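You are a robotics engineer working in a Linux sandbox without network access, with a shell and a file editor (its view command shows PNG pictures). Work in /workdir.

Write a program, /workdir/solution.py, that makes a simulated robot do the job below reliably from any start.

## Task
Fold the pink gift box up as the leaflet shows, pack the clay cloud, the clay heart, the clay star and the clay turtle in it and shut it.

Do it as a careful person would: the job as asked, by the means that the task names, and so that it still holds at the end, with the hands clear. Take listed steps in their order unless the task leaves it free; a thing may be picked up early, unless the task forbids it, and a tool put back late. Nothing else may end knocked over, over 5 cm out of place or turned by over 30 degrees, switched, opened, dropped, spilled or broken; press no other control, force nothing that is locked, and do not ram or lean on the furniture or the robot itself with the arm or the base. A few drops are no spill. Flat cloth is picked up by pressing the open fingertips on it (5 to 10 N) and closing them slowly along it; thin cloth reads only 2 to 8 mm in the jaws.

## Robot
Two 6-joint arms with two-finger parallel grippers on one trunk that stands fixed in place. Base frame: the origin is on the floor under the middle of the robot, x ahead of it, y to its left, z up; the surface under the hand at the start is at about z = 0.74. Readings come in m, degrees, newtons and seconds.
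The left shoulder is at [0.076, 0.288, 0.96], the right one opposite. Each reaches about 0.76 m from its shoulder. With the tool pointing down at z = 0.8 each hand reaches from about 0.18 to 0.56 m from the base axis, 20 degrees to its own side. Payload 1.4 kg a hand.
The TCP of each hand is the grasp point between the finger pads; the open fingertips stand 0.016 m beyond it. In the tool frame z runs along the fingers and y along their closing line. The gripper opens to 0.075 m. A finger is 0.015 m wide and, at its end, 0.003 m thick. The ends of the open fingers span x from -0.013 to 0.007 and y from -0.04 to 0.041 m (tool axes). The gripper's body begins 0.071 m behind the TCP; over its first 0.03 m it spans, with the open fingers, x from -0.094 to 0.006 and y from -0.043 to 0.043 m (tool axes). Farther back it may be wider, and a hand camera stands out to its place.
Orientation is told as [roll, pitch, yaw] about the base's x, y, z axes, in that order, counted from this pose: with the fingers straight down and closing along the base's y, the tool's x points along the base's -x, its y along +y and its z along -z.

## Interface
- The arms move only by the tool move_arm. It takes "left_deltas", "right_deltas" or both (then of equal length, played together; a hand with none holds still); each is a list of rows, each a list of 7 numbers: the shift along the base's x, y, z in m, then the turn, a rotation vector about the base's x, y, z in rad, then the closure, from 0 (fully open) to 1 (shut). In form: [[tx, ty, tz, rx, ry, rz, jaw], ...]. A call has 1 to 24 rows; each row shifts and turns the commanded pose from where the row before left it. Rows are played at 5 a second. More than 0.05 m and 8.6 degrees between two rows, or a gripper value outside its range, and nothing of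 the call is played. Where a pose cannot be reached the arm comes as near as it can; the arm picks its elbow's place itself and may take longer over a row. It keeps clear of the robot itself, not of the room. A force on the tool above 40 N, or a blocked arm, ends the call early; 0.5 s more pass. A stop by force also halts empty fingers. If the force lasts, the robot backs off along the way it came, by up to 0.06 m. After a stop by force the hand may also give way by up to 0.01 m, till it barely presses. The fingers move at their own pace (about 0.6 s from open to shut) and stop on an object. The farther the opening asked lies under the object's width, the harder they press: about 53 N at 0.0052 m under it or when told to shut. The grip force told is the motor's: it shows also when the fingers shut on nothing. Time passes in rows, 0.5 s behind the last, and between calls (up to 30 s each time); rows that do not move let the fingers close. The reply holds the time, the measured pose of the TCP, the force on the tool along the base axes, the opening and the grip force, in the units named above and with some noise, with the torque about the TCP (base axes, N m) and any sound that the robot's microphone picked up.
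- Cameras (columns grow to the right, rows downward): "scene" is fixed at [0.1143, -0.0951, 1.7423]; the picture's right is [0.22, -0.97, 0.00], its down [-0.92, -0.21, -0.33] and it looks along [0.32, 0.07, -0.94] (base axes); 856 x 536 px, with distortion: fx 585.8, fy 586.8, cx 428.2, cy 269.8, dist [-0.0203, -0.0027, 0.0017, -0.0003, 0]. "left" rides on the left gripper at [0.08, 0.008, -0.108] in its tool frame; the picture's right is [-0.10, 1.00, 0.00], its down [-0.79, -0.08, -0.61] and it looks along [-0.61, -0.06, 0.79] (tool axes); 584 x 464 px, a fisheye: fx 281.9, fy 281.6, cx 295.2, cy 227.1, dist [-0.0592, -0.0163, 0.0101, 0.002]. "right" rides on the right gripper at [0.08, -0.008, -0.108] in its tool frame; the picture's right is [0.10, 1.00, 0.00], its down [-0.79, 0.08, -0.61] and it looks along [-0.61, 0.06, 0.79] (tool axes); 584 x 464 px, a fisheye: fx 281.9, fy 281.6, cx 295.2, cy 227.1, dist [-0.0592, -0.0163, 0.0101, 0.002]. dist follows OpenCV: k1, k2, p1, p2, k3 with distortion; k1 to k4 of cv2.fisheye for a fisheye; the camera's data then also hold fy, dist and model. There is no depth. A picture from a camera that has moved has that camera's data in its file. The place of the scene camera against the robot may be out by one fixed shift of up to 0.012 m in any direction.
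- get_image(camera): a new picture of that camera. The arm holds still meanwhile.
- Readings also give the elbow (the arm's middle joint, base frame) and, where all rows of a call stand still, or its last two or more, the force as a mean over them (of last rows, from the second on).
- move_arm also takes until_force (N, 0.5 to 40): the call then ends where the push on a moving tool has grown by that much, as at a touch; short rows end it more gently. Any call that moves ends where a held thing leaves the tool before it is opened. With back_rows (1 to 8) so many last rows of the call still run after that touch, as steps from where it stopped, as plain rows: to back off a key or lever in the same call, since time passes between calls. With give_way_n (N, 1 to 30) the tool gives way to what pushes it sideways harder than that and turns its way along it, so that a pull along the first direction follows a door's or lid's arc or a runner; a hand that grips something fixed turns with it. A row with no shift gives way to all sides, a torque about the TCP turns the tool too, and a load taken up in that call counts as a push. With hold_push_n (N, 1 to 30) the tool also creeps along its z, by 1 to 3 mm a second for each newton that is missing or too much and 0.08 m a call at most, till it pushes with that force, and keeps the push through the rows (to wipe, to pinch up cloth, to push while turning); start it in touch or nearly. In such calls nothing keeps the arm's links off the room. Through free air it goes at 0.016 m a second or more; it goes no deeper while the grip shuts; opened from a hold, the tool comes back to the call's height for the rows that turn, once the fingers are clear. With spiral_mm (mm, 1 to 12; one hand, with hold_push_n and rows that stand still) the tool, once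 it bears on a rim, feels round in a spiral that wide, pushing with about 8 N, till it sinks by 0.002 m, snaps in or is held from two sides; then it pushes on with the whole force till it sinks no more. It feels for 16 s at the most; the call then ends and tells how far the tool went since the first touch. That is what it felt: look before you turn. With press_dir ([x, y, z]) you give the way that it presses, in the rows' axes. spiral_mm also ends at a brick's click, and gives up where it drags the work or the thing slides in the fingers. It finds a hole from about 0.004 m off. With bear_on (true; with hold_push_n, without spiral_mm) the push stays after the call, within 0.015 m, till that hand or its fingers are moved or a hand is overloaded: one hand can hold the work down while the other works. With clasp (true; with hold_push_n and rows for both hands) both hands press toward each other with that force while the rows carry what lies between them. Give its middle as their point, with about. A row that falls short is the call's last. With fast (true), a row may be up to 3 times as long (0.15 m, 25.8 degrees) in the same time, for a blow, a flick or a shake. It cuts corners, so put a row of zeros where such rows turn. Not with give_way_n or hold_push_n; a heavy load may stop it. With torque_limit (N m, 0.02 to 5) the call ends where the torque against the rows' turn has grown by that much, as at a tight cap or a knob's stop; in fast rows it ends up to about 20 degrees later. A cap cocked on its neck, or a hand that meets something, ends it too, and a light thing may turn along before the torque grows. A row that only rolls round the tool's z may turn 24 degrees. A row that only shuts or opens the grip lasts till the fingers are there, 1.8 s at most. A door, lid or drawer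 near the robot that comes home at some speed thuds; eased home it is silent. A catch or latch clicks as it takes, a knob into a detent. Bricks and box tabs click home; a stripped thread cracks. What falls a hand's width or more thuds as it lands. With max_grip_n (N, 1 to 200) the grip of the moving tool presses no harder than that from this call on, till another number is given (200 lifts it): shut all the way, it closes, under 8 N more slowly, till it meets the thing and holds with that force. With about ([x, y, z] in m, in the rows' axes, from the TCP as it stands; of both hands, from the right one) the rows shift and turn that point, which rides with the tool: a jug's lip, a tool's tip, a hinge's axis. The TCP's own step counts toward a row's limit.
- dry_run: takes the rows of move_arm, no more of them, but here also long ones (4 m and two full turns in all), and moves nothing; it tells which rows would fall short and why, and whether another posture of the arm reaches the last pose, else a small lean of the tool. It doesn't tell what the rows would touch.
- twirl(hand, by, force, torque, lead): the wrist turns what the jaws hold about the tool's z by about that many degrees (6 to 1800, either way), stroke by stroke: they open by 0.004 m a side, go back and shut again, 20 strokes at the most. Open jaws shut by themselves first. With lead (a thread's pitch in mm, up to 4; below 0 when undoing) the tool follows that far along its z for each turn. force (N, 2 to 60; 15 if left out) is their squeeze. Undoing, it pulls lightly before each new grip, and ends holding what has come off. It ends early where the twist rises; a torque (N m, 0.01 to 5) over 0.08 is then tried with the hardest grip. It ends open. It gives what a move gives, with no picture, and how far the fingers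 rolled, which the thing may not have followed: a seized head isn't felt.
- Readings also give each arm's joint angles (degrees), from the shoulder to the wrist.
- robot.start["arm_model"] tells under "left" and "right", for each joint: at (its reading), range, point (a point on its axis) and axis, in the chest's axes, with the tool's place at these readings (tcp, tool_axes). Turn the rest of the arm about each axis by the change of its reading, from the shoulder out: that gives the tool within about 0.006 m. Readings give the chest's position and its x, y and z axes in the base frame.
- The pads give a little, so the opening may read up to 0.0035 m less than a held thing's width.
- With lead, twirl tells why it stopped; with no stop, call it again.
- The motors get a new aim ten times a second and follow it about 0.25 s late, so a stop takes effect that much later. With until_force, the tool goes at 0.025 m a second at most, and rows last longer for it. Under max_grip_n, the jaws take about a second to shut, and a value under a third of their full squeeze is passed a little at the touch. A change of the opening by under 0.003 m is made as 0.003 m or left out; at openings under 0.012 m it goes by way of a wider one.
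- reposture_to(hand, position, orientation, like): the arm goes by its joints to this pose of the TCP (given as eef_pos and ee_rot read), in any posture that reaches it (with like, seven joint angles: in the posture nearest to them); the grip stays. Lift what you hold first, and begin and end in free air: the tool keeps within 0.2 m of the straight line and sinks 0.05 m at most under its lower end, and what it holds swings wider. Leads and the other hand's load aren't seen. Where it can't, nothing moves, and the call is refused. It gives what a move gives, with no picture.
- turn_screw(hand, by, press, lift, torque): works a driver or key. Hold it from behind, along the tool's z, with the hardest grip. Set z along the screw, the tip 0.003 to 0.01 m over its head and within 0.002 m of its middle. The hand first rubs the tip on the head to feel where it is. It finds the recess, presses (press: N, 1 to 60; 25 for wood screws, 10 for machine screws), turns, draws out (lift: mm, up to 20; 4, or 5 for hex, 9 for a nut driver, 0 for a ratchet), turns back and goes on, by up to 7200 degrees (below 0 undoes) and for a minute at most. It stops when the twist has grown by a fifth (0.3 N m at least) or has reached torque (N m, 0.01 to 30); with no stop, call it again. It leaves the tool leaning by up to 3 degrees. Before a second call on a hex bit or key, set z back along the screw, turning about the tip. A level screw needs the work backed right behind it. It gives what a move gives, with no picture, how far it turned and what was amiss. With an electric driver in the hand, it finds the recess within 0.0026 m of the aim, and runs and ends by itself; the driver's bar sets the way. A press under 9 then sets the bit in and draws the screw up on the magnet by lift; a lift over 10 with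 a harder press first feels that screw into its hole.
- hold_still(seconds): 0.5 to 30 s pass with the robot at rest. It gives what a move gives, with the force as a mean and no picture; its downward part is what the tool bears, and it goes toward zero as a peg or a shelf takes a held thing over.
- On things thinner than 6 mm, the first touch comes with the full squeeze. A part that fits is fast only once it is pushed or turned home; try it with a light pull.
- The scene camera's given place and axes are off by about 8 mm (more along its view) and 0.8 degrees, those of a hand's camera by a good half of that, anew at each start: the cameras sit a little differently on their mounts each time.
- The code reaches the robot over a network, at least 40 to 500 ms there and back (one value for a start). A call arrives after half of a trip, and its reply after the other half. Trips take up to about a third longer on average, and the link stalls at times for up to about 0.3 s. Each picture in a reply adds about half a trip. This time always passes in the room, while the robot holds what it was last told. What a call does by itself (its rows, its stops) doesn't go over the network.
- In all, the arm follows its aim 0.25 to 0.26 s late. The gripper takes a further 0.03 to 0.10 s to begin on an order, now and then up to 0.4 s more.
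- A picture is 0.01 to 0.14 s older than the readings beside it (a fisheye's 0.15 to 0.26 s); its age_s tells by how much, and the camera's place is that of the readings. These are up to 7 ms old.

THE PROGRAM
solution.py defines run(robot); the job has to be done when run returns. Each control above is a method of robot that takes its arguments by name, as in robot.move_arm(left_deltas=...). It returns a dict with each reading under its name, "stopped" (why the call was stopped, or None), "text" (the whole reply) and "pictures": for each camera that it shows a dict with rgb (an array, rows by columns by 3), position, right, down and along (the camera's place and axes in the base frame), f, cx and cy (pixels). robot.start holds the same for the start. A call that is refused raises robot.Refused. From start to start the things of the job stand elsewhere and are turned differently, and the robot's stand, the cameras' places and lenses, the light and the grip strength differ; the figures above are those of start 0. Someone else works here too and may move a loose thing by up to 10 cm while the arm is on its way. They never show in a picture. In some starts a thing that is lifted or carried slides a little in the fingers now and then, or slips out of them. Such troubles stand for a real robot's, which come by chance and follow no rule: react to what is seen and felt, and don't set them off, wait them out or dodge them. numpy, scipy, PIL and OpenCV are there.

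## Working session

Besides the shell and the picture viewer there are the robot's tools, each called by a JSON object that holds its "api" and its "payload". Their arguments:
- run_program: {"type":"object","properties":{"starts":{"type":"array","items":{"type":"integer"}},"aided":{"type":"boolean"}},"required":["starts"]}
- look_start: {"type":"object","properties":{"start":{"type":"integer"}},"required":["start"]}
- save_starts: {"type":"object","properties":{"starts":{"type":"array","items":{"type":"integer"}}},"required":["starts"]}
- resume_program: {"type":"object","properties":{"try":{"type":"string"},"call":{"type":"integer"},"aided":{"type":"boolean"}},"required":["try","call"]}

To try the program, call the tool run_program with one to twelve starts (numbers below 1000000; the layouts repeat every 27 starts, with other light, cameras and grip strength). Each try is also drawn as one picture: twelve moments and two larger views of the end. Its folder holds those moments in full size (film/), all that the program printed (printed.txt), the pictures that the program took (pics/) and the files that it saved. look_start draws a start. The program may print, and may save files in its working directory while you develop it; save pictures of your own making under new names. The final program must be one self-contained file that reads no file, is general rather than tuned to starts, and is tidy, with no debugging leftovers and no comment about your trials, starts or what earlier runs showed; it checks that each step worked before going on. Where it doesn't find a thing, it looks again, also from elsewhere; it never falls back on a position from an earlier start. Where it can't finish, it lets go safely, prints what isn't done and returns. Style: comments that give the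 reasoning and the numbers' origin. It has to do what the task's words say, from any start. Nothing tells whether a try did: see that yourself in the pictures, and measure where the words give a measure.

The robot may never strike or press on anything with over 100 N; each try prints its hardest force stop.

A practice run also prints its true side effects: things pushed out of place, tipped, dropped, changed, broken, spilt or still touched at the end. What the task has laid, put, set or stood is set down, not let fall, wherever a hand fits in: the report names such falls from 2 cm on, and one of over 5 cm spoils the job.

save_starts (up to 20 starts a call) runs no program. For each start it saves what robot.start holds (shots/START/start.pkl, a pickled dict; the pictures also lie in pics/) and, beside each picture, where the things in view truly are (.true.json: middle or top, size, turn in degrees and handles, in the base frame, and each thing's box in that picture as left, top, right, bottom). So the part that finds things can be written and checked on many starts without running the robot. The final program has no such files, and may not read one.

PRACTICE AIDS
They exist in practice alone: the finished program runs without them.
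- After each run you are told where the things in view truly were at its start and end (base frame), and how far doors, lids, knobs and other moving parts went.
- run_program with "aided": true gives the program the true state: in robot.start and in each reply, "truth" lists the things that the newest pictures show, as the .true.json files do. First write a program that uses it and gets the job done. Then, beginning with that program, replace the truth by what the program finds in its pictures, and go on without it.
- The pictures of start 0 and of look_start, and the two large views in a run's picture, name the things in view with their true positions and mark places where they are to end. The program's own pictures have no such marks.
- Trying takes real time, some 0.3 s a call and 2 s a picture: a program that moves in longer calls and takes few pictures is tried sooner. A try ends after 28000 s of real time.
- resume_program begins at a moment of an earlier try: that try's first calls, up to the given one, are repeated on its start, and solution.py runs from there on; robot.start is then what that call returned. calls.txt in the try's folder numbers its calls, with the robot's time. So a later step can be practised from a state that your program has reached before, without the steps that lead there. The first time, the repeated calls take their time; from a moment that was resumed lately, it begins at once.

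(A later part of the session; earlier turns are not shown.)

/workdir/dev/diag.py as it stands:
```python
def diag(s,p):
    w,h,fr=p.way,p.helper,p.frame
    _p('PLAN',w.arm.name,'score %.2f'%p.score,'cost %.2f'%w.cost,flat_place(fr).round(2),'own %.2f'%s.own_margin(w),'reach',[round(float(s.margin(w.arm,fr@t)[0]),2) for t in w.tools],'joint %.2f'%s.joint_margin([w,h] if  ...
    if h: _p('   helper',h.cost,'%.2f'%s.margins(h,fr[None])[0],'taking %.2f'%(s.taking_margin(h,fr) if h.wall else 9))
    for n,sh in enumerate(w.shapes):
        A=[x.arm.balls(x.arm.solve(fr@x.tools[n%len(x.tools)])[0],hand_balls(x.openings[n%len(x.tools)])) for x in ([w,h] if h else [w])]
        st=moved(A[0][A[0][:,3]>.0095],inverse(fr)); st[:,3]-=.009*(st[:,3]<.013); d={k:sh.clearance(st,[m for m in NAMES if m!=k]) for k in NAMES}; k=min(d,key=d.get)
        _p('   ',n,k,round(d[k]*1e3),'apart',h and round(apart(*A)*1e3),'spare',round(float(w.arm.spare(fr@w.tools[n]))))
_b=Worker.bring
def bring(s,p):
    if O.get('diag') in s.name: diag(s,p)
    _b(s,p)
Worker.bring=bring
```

```bash
cd /workdir && sed -n '400,600p' src/f_steps.py
```

```text
            aims = [curl(stance, *steps[0]).within(shift(-0.04 * AHEAD if turned < 60 else 0.04 * UP)),
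                    *(curl(stance, *CURL[n]) for n in (4, 8, -1)),
                    stance.aim(0.004 * UP, 90, opening=0.009)]
            ways.append(Way(arm, [aim.tool for aim in aims], [shape, up, up, over, over],
                            [aim.opening for aim in aims], NAMES, abs(along) + lean / 400, stance=stance))
        spots = list(itertools.product((0.02, 0.04), (-0.025, 0.025)))
        plan = self.choose(ways, self.presses(spots, [shape], 20), self.any_slides())
        way, helper, arm, stance = plan.way, plan.helper, plan.way.arm, plan.way.stance
        self.bring(plan)
        self.let_go()
        self.park(arm)
        self.press(helper)
        self.hover(arm, way.tools[0], way.openings[0])
        force = np.zeros(3)
        self.believe(self.card.bent({"front": kept(85)}))
        for step in steps:
            force = self.steer(arm, self.on_card(curl(stance, *step)), force)
        self.lock(arm, stance)

    def lock(self, arm, stance):
        """Squeezes the rolled wall together and presses its tabs into their slots."""
        def wall(inward, height, down=0, opening=0):
            return self.on_card(stance.aim(np.array([-inward, 0, height]), 90, 0, -down * UP, opening))

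        # The tabs have to ride over the floor, and friction locks them unless the finger is at the inner wall's foot.
        self.loosely(arm, [self.on_card(stance.aim(np.array([-0.026, 0, 0.005]), 90, 1, -down * UP, 0.029))
                           for down in (9, 0)], step=0.005)
        arm.wanted_opening = 0
        self.loosely(arm, arm.aim, rest=5, max_grip_n=40)
        self.loosely(arm, wall(0.0035, 0.005), step=0.005, rest=2)
        # Front, ear and inner wall read 8.5 mm together.
        if not 0.007 < arm.opening < 0.012 or apply(arm.tool, TIP)[2] > TABLE + 0.02:
            raise Trouble("the inner wall is not down")
        # The soft arm has gone to where the wall really is.
        felt = (arm.tool - arm.aim.tool)[:3, 3] @ self.card.frame[:3, 0]
        self.believe(self.card.at(self.card.frame @ shift(felt * AHEAD)))
        # Sliding down with a light grip, the pads draw the tabs into the slots; without that the wall springs back.
        loose = arm.opening + 0.003
        for _ in range(3):
            self.loosely(arm, wall(0.0035, 0.005, 0, loose), rest=2)
            self.loosely(arm, wall(0.0035, 0.017, 0, loose), rest=1)
            self.loosely(arm, wall(0.0035, 0.017), rest=6, max_grip_n=13)
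            self.loosely(arm, [wall(0.0035, 0.003, down) for down in (24, 24, 5)], step=0.005)
            if self.locked:
                break
        self.loosely(arm, wall(0.0035, 0.004, 0, 0.02), rest=3)
        self.believe(self.card.bent(dict.fromkeys(TRAY, 90)), doubt=4)
        # The rim still slopes up to its inner crease; that ridge is pressed level.
        for inward in (0.0055, 0.008, 0.003):
            self.move({arm: wall(inward, 0.085, opening=arm.wanted_opening)})
            self.jaws(arm, 0)
            if arm.opening > 0.003:
                raise Trouble("the wall has come up with the hand")
            self.move({arm: wall(inward, 0.07)})
            self.settle(arm)
            self.move({arm: [wall(inward, 0.052, down) for down in (0, 8, 15, 22)]}, step=0.005, rest=2)
            self.lift_off(arm)
            if self.locked:
                break
        else:
            raise Trouble("the tabs have not clicked")
        # The hand on the floor is close to the back ears, and the next step depends on these.
        helper = self.other(arm)
        self.lift_off(helper)
        self.believe(self.card.bent(dict.fromkeys(BACK_EARS, 86)), 0.003, BACK_EARS, 10)
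        self.park(arm)
        self.travel(helper, backed(helper.aim.tool, 0.06), OPEN)
        self.look(helper)

    def back(self):
        """Step 6. The hand on the front wall tilts the tray, so that the other can pinch the lid's far end."""
        shape = self.shape()
        flat = shape.angles["back"] + shape.angles["lid"] < 15
        start = shape.at(hinge(np.array([-0.083, 0, 0]), -LEFT, 15)) if flat else shape
        shapes = [start] + [shape.bent({"back": angle}) for angle in (26, 60, 90, BACK)]
        grips = [pinch("flap", along, 0.012, slant, flip) for along in (-0.03, 0.03)
                 for slant in (-75, -55, -35, -15, 15, 35, 55, 75) for flip in (1, -1)]
        ways = self.pinch_ways("flap", grips, [shapes])
        for way in ways:
            way.touches, way.lifted = ["flap", "lid"], start if flat else None
        self.crease(self.plan_crease(ways, ["front"]))

    def wing(self, name):
        """Step 7. A wing that rests short of square lands on a side's top edge, so it is folded far over."""
        shape, now, top = self.shape(), self.card.angles[name], 158
        end = PANELS[name].axis[0]  # along the crease, which way the lid's end lies
        # Only at the wing's outer corner is there room for a finger inside so deep a fold.
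        grips = [pinch(name, -end * 0.04, out, -end * slant, -end)
                 for out, slant in ((0.034, 70), (0.033, 62), (0.031, 52), (0.029, 42))]
        paths, costs = [], []
        # The pinch also leads the springy lid, so that the wrist can reach the whole way; led far down, it stays down.
        for first, last in itertools.product((-12, 0, 18, 36), repeat=2):
            steps = [(now, 0), (now + 8, 0), (now + 20, first), (85, (first + last) / 2), (top, last), (kept(top), 0)]
            # Deep in the fold the hand's body brushes the flat flap, which gives way.
            paths.append([shape.bent({"flap": shape.angles["flap"] - 25 * (angle == top), name: angle,
                                      "back": shape.angles["back"] + more}) for angle, more in steps])
            costs.append(sum(max(more / 800, -more / 120) for more in (first, last)))
        ways = self.pinch_ways(name, grips, paths, costs, twisted=True)
        for way in ways:
            way.touches = [name, "lid", "flap"]
        self.crease(self.plan_crease(ways, ["front"]), ["back", "lid"])

    def flap(self):
        """Step 7. The flap is left well short of square, as only its spring against the inner wall holds the lid."""
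        shape, now, back, top = self.shape(), self.card.angles["flap"], self.card.angles["back"], 127
        grips = [pinch("flap", along, 0.025, slant, flip) for along in (-0.02, 0, 0.02)
                 for slant in (-38, -28, -15, 0, 15, 28, 38) for flip in (1, -1)]
        paths, costs = [], []
        for first, last in itertools.product((back, back + 18, back + 36), (BACK - 7, BACK - 14)):
            steps = [(now, back), (now + 8, back), (now + 20, first), (70, (first + last) / 2), (top, last),
                     (kept(top), min(back, BACK))]
            # Deep in the fold the hand's body may brush the wings, which give way.
            paths.append([shape.bent({"flap": angle, "back": swing} | {wing: 80 for wing in WINGS if angle == top})
                          for angle, swing in steps])
            costs.append((first - back) / 800 + (BACK - 7 - last) / 60)
        ways = self.pinch_ways("flap", grips, paths, costs, twisted=True)
        self.crease(self.plan_crease(ways, ["front"]), ["back", "lid", *WINGS])

    def shut(self):
        """Step 8. One hand holds the front wall till the lid is well past upright; the other does the rest alone."""
        shape = self.shape()
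        first = min(shape.angles["back"] + shape.angles["lid"], INSIDE - 9)
        closing, wedged = max(first, ALONE), 0.041
        swings = [first - 8, first, *np.maximum(first, [70, 95, ALONE, 140]), INSIDE, 180]
        shapes = [lid_at(shape, max(swing, first)) for swing in swings]
        ways = []
        for arm, facing, lean, along in itertools.product(self.arms, (1, -1), (0, 12, 24, 36), (-0.02, 0.02)):
            stance = Stance("back", facing, lean, along)
            aims = [fork(stance, shape, swing, wedged if swing > closing else OPEN) for swing in swings[:-1]]
            aims.append(fork(stance, shape, 180, OPEN, slant=94))
            ways.append(Way(arm, [aim.tool for aim in aims], shapes, [aim.opening for aim in aims], NAMES,
                            lean / 300, stance=stance))
        plan = self.choose(ways, self.wall_grips(["front"], shapes[:5]) if first < ALONE else (), self.any_slides())
        arm, stance = plan.way.arm, plan.way.stance

        def lead(swing, opening, out=0.042, more=0.0):
            """Pushes the lid to this swing, with some more force; gives how far the fingertip lags."""
            aim = self.on_card(fork(stance, shape, swing, opening, out))
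            onward = lid_at(self.card, swing).axes("lid")[:3, 2]
            self.loosely(arm, Aim(aim.tool, aim.force + more * onward, aim.point), step=0.008)
            return (apply(aim.tool, aim.point) - apply(arm.tool, aim.point)) @ onward

        self.bring(plan)
        if plan.helper:
            self.move({self.holder.arm: self.holder.arm.aim.pushing(-3 * UP)})
        else:
            self.let_go()
            self.park(self.other(arm))
        self.hover(arm, backed(plan.way.tools[0], 0.02), OPEN)
        raising = [self.on_card(fork(stance, shape, swing, OPEN)) for swing in np.linspace(first - 8, closing, 12)]
        self.move({arm: raising}, max_grip_n=12)
        # On a lid that lags, the fork would bend the flap so far that it could never hold the lid.
        if lead(closing, OPEN) > 0.009:
            raise Trouble("the lid does not come along")
        self.loosely(arm, self.on_card(fork(stance, shape, closing, wedged)), step=0.004)
        arm.wanted_opening = 0.034
        self.loosely(arm, arm.aim, rest=4)
        self.believe(lid_at(shape, closing).at(self.card.frame))
        self.let_go()
        self.park(self.other(arm))
        more = 0
        for swing in [*np.linspace(closing, INSIDE, 7), INSIDE]:
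            # With the pad flat on the flap, the opening tells how deep the bend is in the fork.
            opening = arm.opening
            if opening < arm.wanted_opening + 0.001:
                raise Trouble("the lid's end is not in the fork")
            out = (opening - 0.75 * CARD) / sincos(SLANT)[0]
            # The squeeze also turns the lid back, and the arm yields to that by some 4 mm for each N.
            more = np.clip(more + lead(swing, opening, out, more) / 0.005, 0, 5)
        # The jaws open ahead of the hand's turn, which lifts the one finger over the rim; else they would cant.
        leaving = [self.on_card(fork(stance, shape, INSIDE + lower, min(OPEN, opening + wider), out, slant))
                   for lower, wider, slant in ((1, 0.004, SLANT), (2, 0.011, 74), (4, 0.02, 84), (7, 0.03, 90))]
        self.loosely(arm, leaving, step=0.004)
        down = self.on_card(fork(stance, shape, 180, OPEN, out, 94))
        self.loosely(arm, [down, down.pushing(-7 * UP)], step=0.006, rest=2)
        self.wait(DWELL)
        self.lift_off(arm)
        self.check_lid()

    def press_lid(self):
        """A lid that stands ajar with its flap inside is pressed home."""
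        shape = self.shape()
        way = self.choose(self.presses([(-0.045, -0.02), (-0.045, 0.02)], [lid_at(shape, 180)], 14, 0.054),
                          slides=()).way
        way.tools = shift(0.03 * UP) @ way.tools
        self.park(self.other(way.arm))
        self.press(way)
        self.wait(DWELL)
        self.lift_off(way.arm)
        self.check_lid()

    def check_lid(self):
        """From straight above, an open tray looks much like a shut box; so it is looked at from all round."""
        self.believe(self.card.bent({"back": 88, "lid": 90, "flap": 88}), 0.005, ["back", "lid"], 30)
        self.look_round()
```

```bash
cd /workdir && python3 - <<'E'
import cv2,numpy as np
r='runs/075_start129/pics/'
names=['477_right','489_right','499_left','503_right','589_left','593_right','598_left','602_right','632_left']
ims=[]
for n in names:
    im=cv2.imread(r+n+'.png'); im=cv2.resize(im,(520,413)); cv2.putText(im,n,(5,20),0,0.7,(0,255,255),2); ims.append(im)
cv2.imwrite('pics/a.jpg',np.vstack([np.hstack(ims[i:i+3]) for i in (0,3,6)]))
E
grep -n get_image runs/075_start129/calls.txt | sed -n '45,75p' | tr '\n' ';'
```

```text
317:317 681.5 s get_image;329:329 717.5 s get_image;337:337 729.1 s get_image;349:349 755.9 s get_image;358:358 782.4 s get_image;365:365 795.3 s get_image;375:375 818.8 s get_image;383:383 841.0 s get_image;393:393 861.2 s get_image;399:399 871.1 s get_image;412:412 901.0 s get_image;420:420 916.1 s get_image;427:427 929.0 s get_image;438:438 955.7 s get_image;448:448 992.3 s get_image;452:452 999.4 s get_image;533:533 1108.2 s get_image;536:536 1113.3 s get_image;540:540 1119.8 s get_image;545:545 1156.9 s get_image;549:549 1163.1 s get_image;575:575 1205.7 s get_image;578:578 1210.6 s get_image;582:582 1217.1 s get_image;587:587 1247.0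 s get_image;596:596 1260.8 s get_image;600:600 1268.1 s get_image;657:657 1360.8 s get_image;660:660 1366.2 s get_image;664:664 1373.2 s get_image;669:669 1404.9 s get_image;
```

View /workdir/pics/a.jpg

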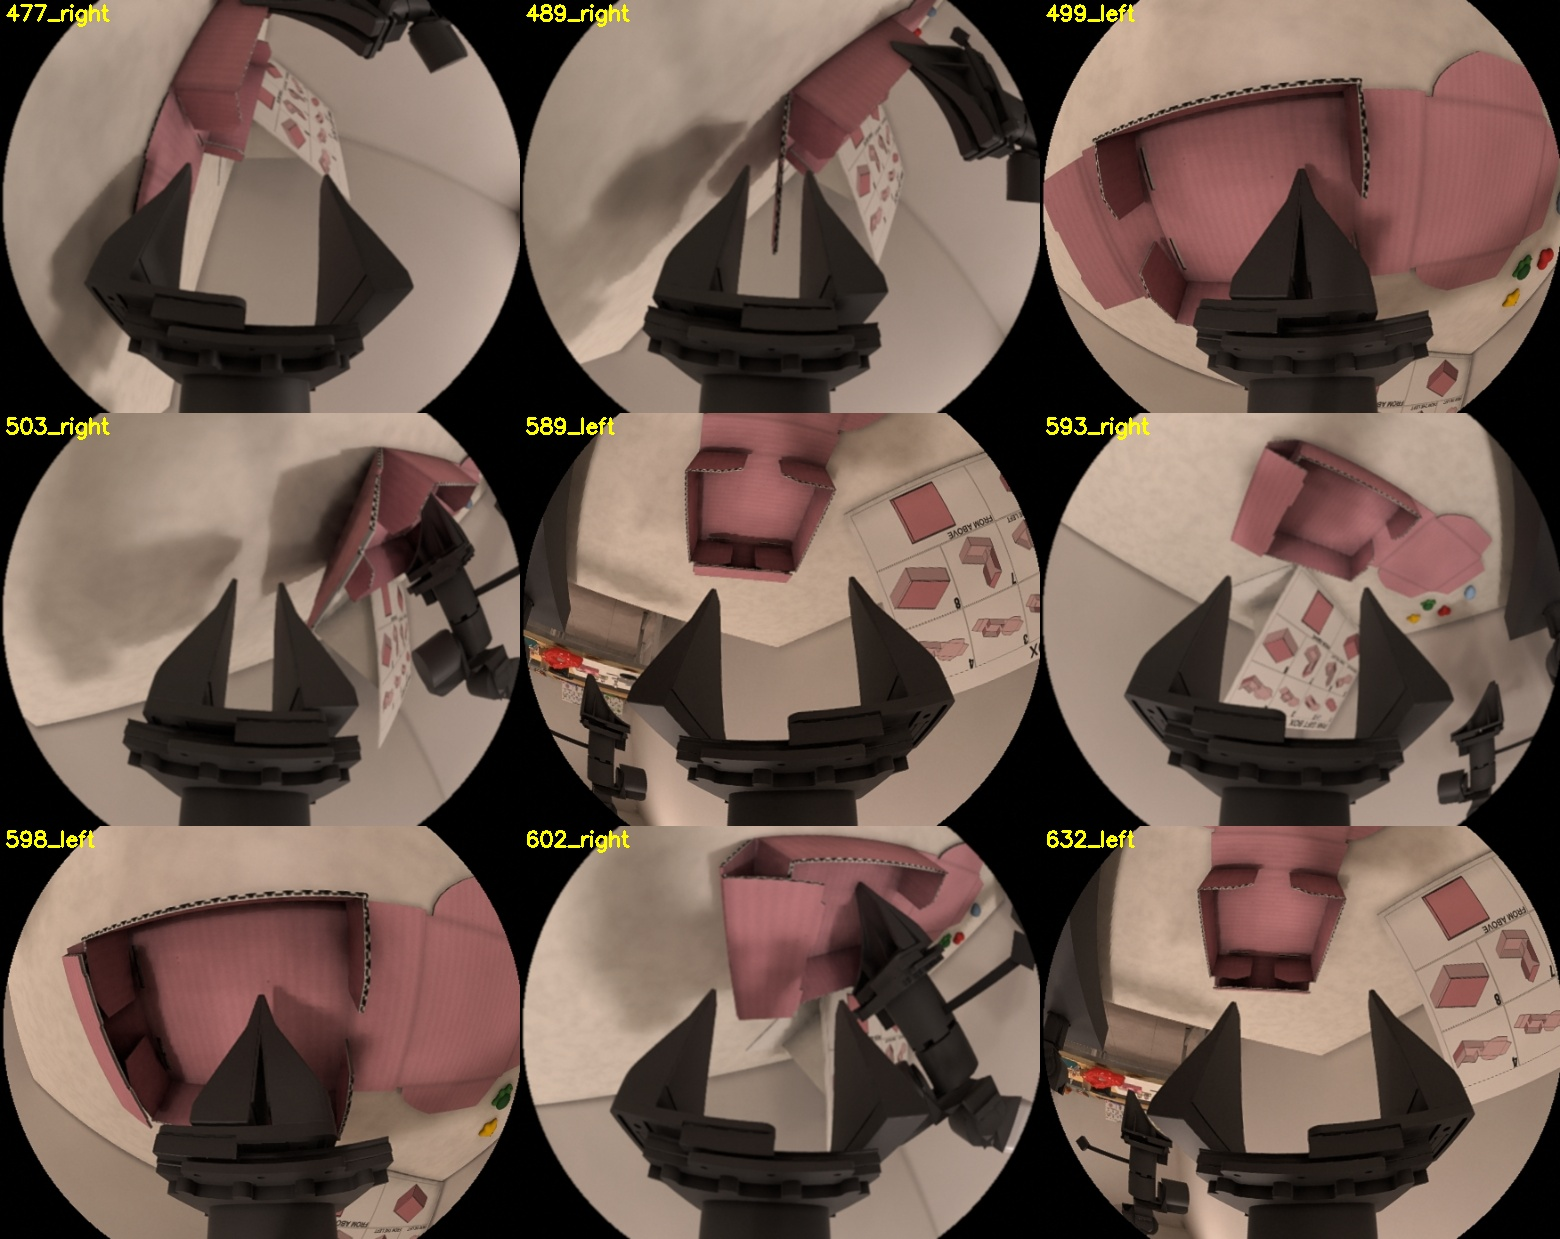

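```bash
cd /workdir && cat dev/x_log.py; sed -n '/^class Rig/,$p' src/c_arm.py
```

```text
# ---- development logging ----
import pickle, builtins, os, traceback, time
np.set_printoptions(suppress=True,linewidth=200,precision=3)
GUARD=globals().get('GUARD',True); LOG=globals().get('LOG','log.txt'); STOP=globals().get('STOP',None); RESUME=globals().get('RESUME',None); SAVE=globals().get('SAVE','')
def log(*a): builtins.print(*a,file=open(LOG,'a'))
def print(*a):
    log(*a)
    if LOG=='log.txt': builtins.print(' '.join(map(str,a))[:130])
TRUE_={'front wall':'front','wall top':'rim','inner wall':'inner','back wall':'back','lid flap':'flap','left lid wing':'left wing','right lid wing':'right wing'}
def short(k): return ''.join(w[0] for w in k.split()) if ' ' in k else k
def parse(T):
    out={'angles':{},'figs':{}}
    for t in T or ():
        n=t['name']
        if n=='pink gift box': out['place']=np.array([*t['centre'][:2],(t['yaw']+270)%360-180]); out['tilt']=t['tilt']
        elif n.startswith('clay'): out['figs'][n[5:]]=np.array(t['centre']); out.setdefault('yaws',{})[n[5:]]=(t['yaw'],t.get('tilt'))
        elif 'now' in t: out['angles'][TRUE_.get(n[14:],n[14:])]=t['now']
    return out
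class Counted:
    def __init__(s,robot,n=0): s.r=robot; s.n=n; s.start=robot.start; s.Refused=robot.Refused; s.clock=0; s.truth=None; s.moves=[]; s.job=None
    def __getattr__(s,k):
        def f(**kw):
            s.n+=1; r=getattr(s.r,k)(**kw); s.clock=r.get('clock',s.clock)
            if k=='get_image': s.truth=r.get('truth'); s.pic={a:b for a,b in r['pictures'][kw['camera']].items() if a!='rgb' or SAVE}
            elif k!='dry_run':
                ex={a:b for a,b in r.items() if not a.startswith(('left_','right_','chest','left joints','right joints')) and a not in('text','clock','truth','pictures','stops so far') and not a.startswith(('stopped in','head pan','hardest press')) and b}
                if ex: log('   !!',s.n,str(ex)[:300])
                fr=[f.name for f in traceback.extract_stack()[:-1] if f.name not in('play','move','work','run','<lambda>','f','<module>')][-3:]
                s.moves.append(dict(n=s.n,clock=s.clock,by=fr,r={a:b for a,b in r.items() if a.startswith(('left_','right_'))},card=s.job.card and (s.job.card.frame,s.job.card.angles),aim={a.name:(a.aim.tool,a.force,a.point,a.wanted_opening,a.offsets) for a in s.job.arms}))
            return r
        return f
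LOOKS=[]
_picture=Sight.picture
def picture(s,arm,pic=None):
    p=_picture(s,arm,pic); r=s.robot; p.truth=parse(r.truth)
    p.entry=dict(n=r.n,cam=arm.name if arm else 'scene',pic=r.pic,truth=p.truth,arms={a.name:(a.joints,a.goal,a.offsets,a.mount,a.opening,a.wanted_opening) for a in s.arms}); LOOKS.append(p.entry); return p
Sight.picture=picture
def errors(s,T):
    d=flat_place(s.card.frame)-T.get('place',flat_place(s.card.frame)); d[2]=(d[2]+180)%360-180
    return d,{k:s.card.angles[k]-v for k,v in T['angles'].items()}
_fit=Sight.fit_all; FITS=[]
def fit(s,*a): FITS.append(_fit(s,*a)); return FITS[-1]
Sight.fit_all=fit
_study=Sight.study
def study(s,ps,*a):
    p=ps[0]; p.entry['prior']=(s.state.copy(),s.covariance.copy()); p.entry['held']=bool(s.holder); p.entry['with']=[q.entry['n'] for q in ps]; FITS.clear(); ok=_study(s,ps,*a); T=dict(angles={})
    for q in ps[::-1]: T['angles'].update(q.truth['angles']); T.update({k:v for k,v in q.truth.items() if k!='angles'})
    d,da=errors(s,T); p.entry['post']=s.state.copy(); f=max(FITS,key=lambda f:f.score)
    log('   look',s.robot.n,''.join(q.entry['cam'][0] for q in ps),'BAD' if not ok else 'ok' if f.good else 'fair','%d/%d'%(f.right,f.wrong),*(['x%d'%len(FITS)] if len(FITS)>1 else []),(d*[1e3,1e3,1]).round().astype(int),*(['tilt',T['tilt']] if T.get('tilt',0)>1 else []),' '.join('%s=%.0f%+.0f'%(short(k),T['angles'][k],v) for k,v in da.items() if abs(v)>4.5))
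    return ok
Sight.study=study
_choose=Worker.choose
def choose(s,*a,**k):
    t=time.time(); p=_choose(s,*a,**k); w,h=p.way,p.helper
    log('   plan',getattr(w,'name',''),w.arm.name,flat_place(p.frame).round(2),'score %.2f'%p.score,h and (h.wall,round(h.cost,2)),'%.1fs'%(time.time()-t)); return p
Worker.choose=choose
_allows=Worker.robot_allows
def allows(s,*a):
    ok=_allows(s,*a)
    if not ok: log('   refused by dry run')
    return ok
Worker.robot_allows=allows
def peek(s,arm,tag):
    s.robot.get_image(camera=arm.name if arm else 'scene'); T=parse(s.robot.truth); LOOKS.append(dict(n=s.robot.n,cam=arm.name if arm else 'scene',pic=s.robot.pic,truth=T,arms={a.name:(a.joints,a.goal,a.offsets,a.mount,a.opening,a.wanted_opening) for a in s.arms}))
    d,da=errors(s,T); log('   peek',s.robot.n,tag,(d*[1e3,1e3,1]).round().astype(int),'tilt',T.get('tilt'),' '.join('%s=%.0f'%(short(k),v) for k,v in sorted(T['angles'].items()) if abs(v)>3))
if globals().get('PEEK'):
    def wrap(cls,name,when):
        f=getattr(cls,name)
        def g(s,*a,**k):
            if name=='wait':
                f(s,*a,**k)
                if a[0]>=DWELL: peek(s,s.holder and s.other(s.holder.arm) if 'crease' in [x.name for x in traceback.extract_stack()] else s.holder and s.holder.arm,'dwell')
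                return
            peek(s,a[0],name); return f(s,*a,**k)
        setattr(cls,name,g)
    wrap(Worker,'clamp',0); wrap(Rig,'wait',1)
if globals().get('STEERPEEK'):
    _steer=Rig.steer
    def steer(s,arm,*a,**k):
        f=_steer(s,arm,*a,**k); peek(s,arm,'steer'); return f
    Rig.steer=steer
    _loosely=Rig.loosely
    def loosely(s,arm,*a,**k):
        _loosely(s,arm,*a,**k)
        if traceback.extract_stack()[-2].name=='lock': peek(s,arm,'squeeze op %.1f g %.1f'%(arm.opening*1e3,arm.grip))
    Rig.loosely=loosely
    _off=Worker.lift_off
    def off(s,arm,*more):
        if traceback.extract_stack()[-2].name in('lock','shut'): peek(s,arm,'off')
        _off(s,arm,*more)
    Worker.lift_off=off
    _leave=Worker.open_and_leave
    def leave(s,arm):
        if 'front' in [x.name for x in traceback.extract_stack()]: peek(s,arm,'leave')
        _leave(s,arm)
    Worker.open_and_leave=leave
if globals().get('MOVEPEEK'):
    _move=Rig.move
    def move(s,paths,*a,**k):
        _move(s,paths,*a,**k); st=[x.name for x in traceback.extract_stack()[-3:-1]]
        if st[1] in MOVEPEEK or st[1]=='loosely' and st[0] in MOVEPEEK: peek(s,None,'move')
    Rig.move=move
_check=Packer.check_figure
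def check(s,arm,name):
    T=parse(s.robot.truth); line=traceback.extract_stack()[-2].lineno; first=getattr(s,'lastcheck',1e9)>=line; s.lastcheck=line
    if first and name in T['figs']:
        y=np.degrees(np.arctan2(*arm.tool[1::-1,1])); s.graspline='   grasp %d %s %s rel %.0f lean %.0f tilt %s at %s tipz %.1f op'%(s.robot.n,name,arm.name,(y-T['yaws'][name][0])%180,np.degrees(np.arccos(-arm.tool[2,2])),T['yaws'][name][1],(apply(inverse(arm.tool),T['figs'][name])*1e3).round(1),(apply(arm.tool,TIP)[2]-TABLE)*1e3)
    elif first: s.graspline='   grasp ?'
    log(s.graspline if first else '      then','%.1f g %.0f'%(arm.opening*1e3,arm.grip)); _check(arm,name)
Packer.check_figure=check
_rebase=Arm.rebase
def rebase(s):
    miss=gap(s.chain.forward(s.goal)[0],s.reading)
    if norm(miss*[1,1,1,.2,.2,.2])>.008: log('   rebase',JOB.robot.n,s.name,(miss[:3]*1e3).round(),np.degrees(miss[3:]).round(1))
    _rebase(s)
Arm.rebase=rebase
_withdraw=Job.withdraw; TROUBLES=[]
def withdraw(s):
    e=sys.exc_info()
    if e[2]: TROUBLES.append(1); log('   at',s.robot.n,[(f.name,f.lineno) for f in traceback.extract_tb(e[2])[1:]])
    _withdraw(s)
Job.withdraw=withdraw
import sys
_next=Job.next_step
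def dump(s): pickle.dump(dict(looks=LOOKS,moves=s.robot.moves),open(SAVE+'log.pkl','wb'))
def next_step(s):
    step=_next(s); r=s.robot; T=parse(r.truth)
    if s.card:
        log('  state',flat_place(s.card.frame).round(3),' '.join('%s=%.0f'%(short(k),a) for k,a in s.card.angles.items() if abs(a)>3))
        if step and ('aside' in step[0] or 'pack' in step[0] or 'first' in step[0]):
            for e in LOOKS: T['figs'].update(e['truth']['figs'])
            log('  figs',' '.join('%s %s%s'%(k,(f.place[:2]*1e3).round().astype(int),((f.place-T['figs'].get(k,f.place))[:2]*1e3).round().astype(int)) for k,f in s.figures.items()))
        if len(LOOKS)==13 and not RESUME: log('  survey',(errors(s,LOOKS[0]['truth'])[0]*[1e3,1e3,1]).round(),'leaflet',s.leaflet and (np.array([s.leaflet[1][0],[s.leaflet[1][0,0],s.leaflet[1][1,1]]])@s.leaflet[0]).ravel().round(2),'left_end %.2f'%s.left_end,[np.degrees(a.offsets).round(1).tolist() for a in s.arms])
    log('STEP',r.n,'t=%.0f'%r.clock,step and step[0]); dump(s)
    s.robot=None; pickle.dump(s,open(SAVE+'job%d.pkl'%r.n,'wb')) if not SAVE else None; s.robot=r
    if STOP and step and STOP(s,r,step[0]): print('DEV STOP before',step[0]); raise SystemExit_
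    return step
Job.next_step=next_step
class Loader(pickle.Unpickler):
    def find_class(s,m,n): return globals()[n] if n in('Job','Arm','Chain','Card','Figure','Way','Stance') else super().find_class(m,n)
def _reduce(s):
    return dict.fromkeys,([],),None
class Saver(pickle.Pickler):
    def persistent_id(s,o): return o.__name__ if isinstance(o,type) and o.__name__ in('Job','Arm','Chain','Card','Figure','Way','Stance') else None
Loader.persistent_load=lambda s,n: globals()[n]
_dump=pickle.dump
class pickle_:
    load=staticmethod(lambda f: Loader(f).load()); dump=staticmethod(lambda o,f: Saver(f).dump(o))
pickle=pickle_
_init=Job.__init__
def init(s,robot):
    global RESUME
    if isinstance(RESUME,list):
        def dist(c):
            L=[m for m in pickle.load(open('/workdir/runs/%s/log.pkl'%c[0],'rb'))['moves'] if m['n']<=c[1]][-1]
            return abs(L['clock']-robot.start['clock'])/100+sum(norm(np.subtract(L['r'][k],robot.start[k])) for k in('left_eef_pos','right_eef_pos'))*10
        RESUME=min(RESUME,key=dist); log('resumed',RESUME)
    if RESUME:
        s.__dict__.update(pickle.load(open('/workdir/runs/%s/job%d.pkl'%RESUME,'rb')).__dict__); s.robot=Counted(robot,RESUME[1])
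        s.fickle=0
        for a in s.arms if not getattr(s,'mid',None) else (): a.doubts=[1,1/2,1/3]
    else: _init(s,Counted(robot))
    s.robot.job=s; globals()['JOB']=s
Job.__init__=init
_lock=Folder.lock
def lock(s,arm,stance):
    r=s.robot; s.mid=(arm,stance); log('MID',r.n); s.robot=None
    if not SAVE: pickle.dump(s,open('job%d.pkl'%r.n,'wb'))
    s.robot=r; s.mid=None; _lock(s,arm,stance)
Folder.lock=lock
_next2=Job.next_step
def next2(s):
    if getattr(s,'mid',None): m=s.mid; return 'rolling the front over',lambda: s.lock(*m),['front','rim','inner']
    return _next2(s)
Job.next_step=next2
_run=run
class SystemExit_(Exception): pass
def run(robot):
    try: _run(robot)
    except SystemExit_: pass
    except Exception: print(traceback.format_exc()[-1200:])
    dump(JOB)
if globals().get('NOPACK'):
    _next3=Job.next_step
    def next3(s):
        if s.card and s.locked and s.card.angles['flap']>60: s.taken=set(FIGURES)
        return _next3(s)
    Job.next_step=next3
class Rig:
    """Both arms, moved by aims in the true base frame."""

    def __init__(self, robot):
        self.robot = robot
        self.left, self.right = self.arms = Arm("left", robot.start), Arm("right", robot.start)
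        self.heard = ""

    def other(self, arm):
        return self.right if arm is self.left else self.left

    def move(self, paths, step=0.012, rest=0, **options):
        """Takes each arm through its aims, in step with the other; step is the way per row in m."""
        paths = {arm: aims if isinstance(aims, list) else [aims] for arm, aims in paths.items()}
        for arm, aims in paths.items():
            if arm.spare(np.array([aim.tool for aim in aims])).min() < -3:
                raise Trouble(f"the {arm.name} hand cannot reach that far")
        rows = {arm: [] for arm in paths}
        for number in range(max(map(len, paths.values()))):
            legs = {arm: (arm.aim, aims[min(number, len(aims) - 1)]) for arm, aims in paths.items()}
            count = 1 + int(max(max(norm(gap(a.tool, b.tool) * [1, 1, 1, 0.15, 0.15, 0.15]) / step,
                                    norm(b.force - a.force) / 8) for a, b in legs.values()))
            for share in np.arange(1, count + 1) / count:
                self.add_rows(rows, {arm: arm.command_for(a.toward(b, share)) for arm, (a, b) in legs.items()})
        for _ in range(rest):
            self.add_rows(rows, {arm: arm.command for arm in paths})
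        self.play(rows, options)

    @staticmethod
    def add_rows(rows, commands):
        """Rows are kept as pairs of the pose that they start from and their seven numbers."""
        deltas = {arm: gap(arm.command, command) for arm, command in commands.items()}
        # A row may be 0.05 m and 0.15 rad long.
        count = 1 + int(max(max(norm(d[:3]) / 0.049, norm(d[3:]) / 0.148) for d in deltas.values()))
        for arm, delta in deltas.items():
            row = [*map(float, delta / count), float(np.clip(1 - arm.wanted_opening / OPEN, 0, 1))]
            rows[arm] += [(between(arm.command, commands[arm], n / count), row) for n in range(count)]
            arm.command = commands[arm]

    def play(self, rows, options):
        total = len(next(iter(rows.values())))
        size = -(-total // -(-total // 24))
        for first in range(0, total, size):
            deltas = {arm.name + "_deltas": [row for _, row in rows[arm][first:first + size]] for arm in rows}
            try:
                reply = self.robot.move_arm(**deltas, **options)
                why, played = reply["stopped"] or self.shortfall(reply, rows), first + size
            except self.robot.Refused as refusal:
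                reply, why, played = self.robot.hold_still(seconds=0.5), str(refusal), first
            self.note(reply)
            if why:
                for arm in self.arms:
                    if reply["stopped"]:
                        arm.restart(arm.reading)
                    elif arm in rows:
                        arm.restart(rows[arm][played][0] if played < total else arm.command)
                raise Trouble(why)

    @staticmethod
    def shortfall(reply, arms):
        """Tells of rows that fell short by much. The soft arm bears a small shortfall, which is made up in free air."""
        for arm in arms:
            for key, text in reply.items():
                if key.startswith(arm.name + " hand out of reach"):
                    arm.doubts = [1, 1 / 2, 1 / 3]
                    if max(map(float, re.findall(r"short by ([\d.]+) m", text)), default=1) > 0.015:
                        return key
        return None

    def note(self, reply):
        self.heard += reply.get("heard") or ""
        for arm in self.arms:
            arm.note(reply)

    def wait(self, seconds):
        self.note(self.robot.hold_still(seconds=seconds))

    def settle(self, arm, within=0.0015):
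        """In free air: brings the fingertips nearer to their aim than friction left them."""
        for _ in range(3):
            if norm(apply(arm.tool, TIP) - apply(arm.aim.tool, TIP)) < within:
                return
            miss = np.clip(arm.goal - arm.joints, -0.02, 0.02)
            way = np.where(np.abs(miss) > np.radians(0.15), np.sign(miss), arm.way)
            # A joint that turns back gets only part of what friction may take, so that it does not overshoot.
            arm.way, arm.trim = way, np.clip(arm.trim + miss - 0.5 * LAG * (way - arm.way), -0.03, 0.03)
            self.move({arm: arm.aim}, rest=1)

    def jaws(self, arm, opening, **options):
        arm.wanted_opening = opening
        self.move({arm: arm.aim}, rest=3, **options)

    def loosely(self, arm, aims, **options):
        """A move in which card slides or snaps. The robot stops at that as at a lost load or a knock; then go on."""
        other = self.other(arm)
        paths, hold = {arm: aims}, other.aim
        patience = 8
        while True:
            try:
                return self.move(paths, **options)
            except Trouble as trouble:
                patience -= 1 if "left the tool" in str(trouble) else 3 if "40 N" in str(trouble) else patience
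                if patience <= 0:
                    raise
                paths = {arm: aims[-1] if isinstance(aims, list) else aims, other: hold}

    def steer(self, arm, aim, force, most=15.0):
        """Takes a fingertip to its aim against a load, by pushing harder while it lags; gives the force it took."""
        for _ in range(3):
            self.loosely(arm, aim.pushing(force), step=0.008)
            place = apply(aim.tool, aim.point)
            miss = place - apply(arm.tool, aim.point)
            if norm(miss) < 0.002:
                break
            levers = arm.chain.jacobian(arm.joints + arm.offsets, place)
            force = force + 0.7 * np.linalg.solve(levers.T / GAINS @ levers, miss)
            force *= min(1, most / norm(force))
        return force
```

```bash
cd /workdir && cat dev/kin.sh; cat dev/kin.py; sed -n '452,535p' runs/075_start129/calls.txt | awk '{printf "%s:%s ",$1,$2}'
```

```text
#!/bin/sh
cd /workdir; S="$1"; shift; for n in $S; do echo $n; done | xargs -P 2 -I{} sh -c "timeout 400 python3 dev/kin.py {} $* 2>&1 | tail -12"
"""planner-only run: every move succeeds. kin.py LAYOUT... [stop=word] [v=1]"""
import os; os.environ['OMP_NUM_THREADS']='1'
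exec(open('/workdir/dev/rl.py').read()); import json,traceback
exec(open('/workdir/dev/x_truth.py').read().split('\n')[5])
O=dict(a.split('=') for a in sys.argv[1:] if '=' in a); NS=[int(a) for a in sys.argv[1:] if '=' not in a]
def play(s,rows,options):
    s.rows+=len(next(iter(rows.values())))+4
    for a in rows:
        a.joints=a.goal.copy(); a.reading=a.chain.forward(a.joints)[0]
        a.opening=.041 if a.wanted_opening==.034 else a.wanted_opening or (.035 if 0<len(s.taken)<4 else .0087 if 'front' in [f.name for f in traceback.extract_stack()] else .0023)
    if [f.name for f in traceback.extract_stack()][-4:-2]==['lock','jaws']:
        for a in rows: a.opening=0
    if 'lock' in [f.name for f in traceback.extract_stack()]: s.heard+='click'
Rig.play=play
def wait(s,t): s.rows+=t*5
Rig.wait=wait
def look(s,arm,strict=True,**k): s.rows+=8; return list(s.figures)
Sight.look=look; Worker.robot_allows=lambda *a: True
def survey(s):
    T={t['name']:t for f in glob.glob(f'/workdir/shots/{N%27}/pics/*.true.json') for t in json.load(open(f))['things']}; b=T['pink gift box']
    rng=np.random.default_rng(N); j=(N>=27)*1.
    s.state[PLACE]=np.array([*b['centre'][:2],np.radians((b['yaw']+270)%360-180)])+j*rng.normal(size=3)*[.01,.01,.03]; s.card=s.card_of(s.state)
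    for a in s.arms: a.offsets=j*rng.normal(size=6)*np.radians([1.5,.8,.8,3,2,3])
    for k in FIGURES:
        t=T['clay '+k]; g=np.stack(np.meshgrid(np.linspace(-1,1,21),np.linspace(-1,1,21),0),-1).reshape(-1,3); g=g[norm(g)<=1]*[.026 if k=='cloud' else .019,.017,0]
        s.figures[k]=Figure(np.array([*t['centre'][:2],.75]),g@about(UP,t['yaw']).T,.002)
    a,b=np.array(LEAF[N%27]).reshape(2,2); d=unit(b-a); A=np.array([[d[1],-d[0]],d]); s.leaflet=A,np.array([A@a-.025,A@b+[.15,.015]])
    s.missing=set(); s.bounds(np.array([[*a,0],[*b,0]]))
    if 'left' in O: s.left_end=float(O['left']); s.aside=min(.38,s.left_end+.09)
    if 'figs' in O:
        for k,p in zip(FIGURES,np.array(O['figs'].split(','),float).reshape(-1,2)): s.figures[k].place[:2]=p
        s.left_lying=set(FIGURES)
Job.survey=survey
_choose=Worker.choose
def choose(s,*a,**k):
    p=_choose(s,*a,**k); s.last=p; return p
Worker.choose=choose
_drag=Packer.drag
def drag(s,n):
    a,t,(p,h)=s.plan_drag(n); n0=n; pl=s.figures[n].place; OUT.append('<%s r%.2f l%.0f ro%.0f b%.0f>'%(n[0]+'H'*int(h),norm((pl-a.chain.foot)[:2]),np.degrees(np.arccos(-t[2,2])),np.degrees(np.arcsin(t[2,1])),-1e3*(apply(t,TIP+[.006,0,0])-pl)@unit(p))); _drag(s,n)
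Packer.drag=drag
_next=Job.next_step
def next_step(s):
    st=_next(s)
    if st and 'first' in st[0] and O.get('shove') and not hasattr(s,'shoved'):
        s.shoved=1; rng=np.random.default_rng(N+5)
        for _ in range(200):
            a=rng.uniform(0,6.3); d=[*rng.uniform(.05,.1)*np.array([np.cos(a),np.sin(a)]),rng.uniform(-.35,.35)]; x=s.state.copy(); x[PLACE]+=d
            if s.card_margin([s.shape()],s.card_of(x).frame[None])[0]>-.5: s.state=x; s.card=s.card_of(x); OUT.append('shove%s'%np.round(d,2)); break
    if O.get('f') and st and 'first' in st[0]: OUT.append(str([(k[0],*f.place[:2].round(2).tolist()) for k,f in s.figures.items()]))
    if s.name: OUT.append(s.name+(':%.2f'%s.last.score if s.last else '')+('@%.2f,%.2f,%.0f'%tuple(flat_place(s.card.frame)) if O.get('v') and s.last else ''))
    s.last=None; s.name=st and ''.join(w[:2] for w in st[0].split() if w not in('the',))
    return None if st and O.get('stop','#') in st[0] else st
Job.next_step=next_step
def print_(*a): OUT.append('[%s]'%' '.join(map(str,a)).split(': ')[-1])
_wd=Job.withdraw
def withdraw(s):
    if O.get('why'):
        tb=sys.exc_info()[2]; fr=[f for f,_ in traceback.walk_tb(tb)]; _p(sys.exc_info()[1],[(f.f_code.co_name,f.f_lineno) for f in fr[1:]]); globals()['FR']={f.f_code.co_name:f.f_locals for f in fr}; exec(open(O['why']).read(),globals()); sys.exit()
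    _wd(s)
Job.withdraw=withdraw
Job.look_round=lambda s: s.park(*s.arms)
_p=print
if 'diag' in O: exec(open('/workdir/dev/diag.py').read())
for N in NS:
    OUT=[]; t=time.time(); print=print_
    S=Job(types.SimpleNamespace(start=start('x_start%d'%N),Refused=KeyError)); S.rows=0; S.name=None
    if 'job' in O: r,n=O['job'].split(':'); R=S.robot; S=job(r,int(n)); S.robot=R; S.rows=0; S.name=None; S.fickle=0; OUT.append(''); exec(O.get('do','pass'))
    try: left=S.work()
    except Exception: left=traceback.format_exc()[-600:]
    print=_p; print(N,'LEFT '+left if left else 'ok','%.0fs robot %.0fs'%(time.time()-t,S.rows/5),' '.join(OUT[1:]),flush=True)
452:999.4 453:1001.9 454:1002.6 455:1003.5 456:1004.9 457:1006.0 458:1006.8 459:1008.0 460:1008.7 461:1009.5 462:1010.6 463:1011.4 464:1012.4 465:1013.1 466:1013.9 467:1014.9 468:1015.6 469:1016.4 470:1017.4 471:1018.1 472:1018.9 473:1020.4 474:1021.1 475:1021.9 476:1022.8 477:1023.6 478:1024.4 479:1025.3 480:1026.3 481:1027.1 482:1028.2 483:1029.1 484:1029.8 485:1032.5 486:1034.1 487:1036.9 488:1038.2 489:1039.4 490:1040.4 491:1042.5 492:1045.1 493:1046.3 494:1047.2 495:1049.6 496:1052.2 497:1053.3 498:1054.3 499:1056.5 500:1059.0 501:1060.4 502:1062.4 503:1064.5 504:1065.5 505:1068.1 506:1070.0 507:1071.0 508:1072.4 509:1073.3 510:1074.3 511:1075.3 512:1076.2 513:1078.9 514:1080.8 515:1081.8 516:1083.2 517:1084.1 518:1085.1 519:1086.0 520:1087.0 521:1089.6 522:1091.6 523:1092.7 524:1093.5 525:1095.0 526:1096.4 527:1097.2 528:1097.9 529:1099.5 530:1100.6 531:1105.6 532:1108.1 533:1108.2 534:1112.2 535:1113.2 
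```

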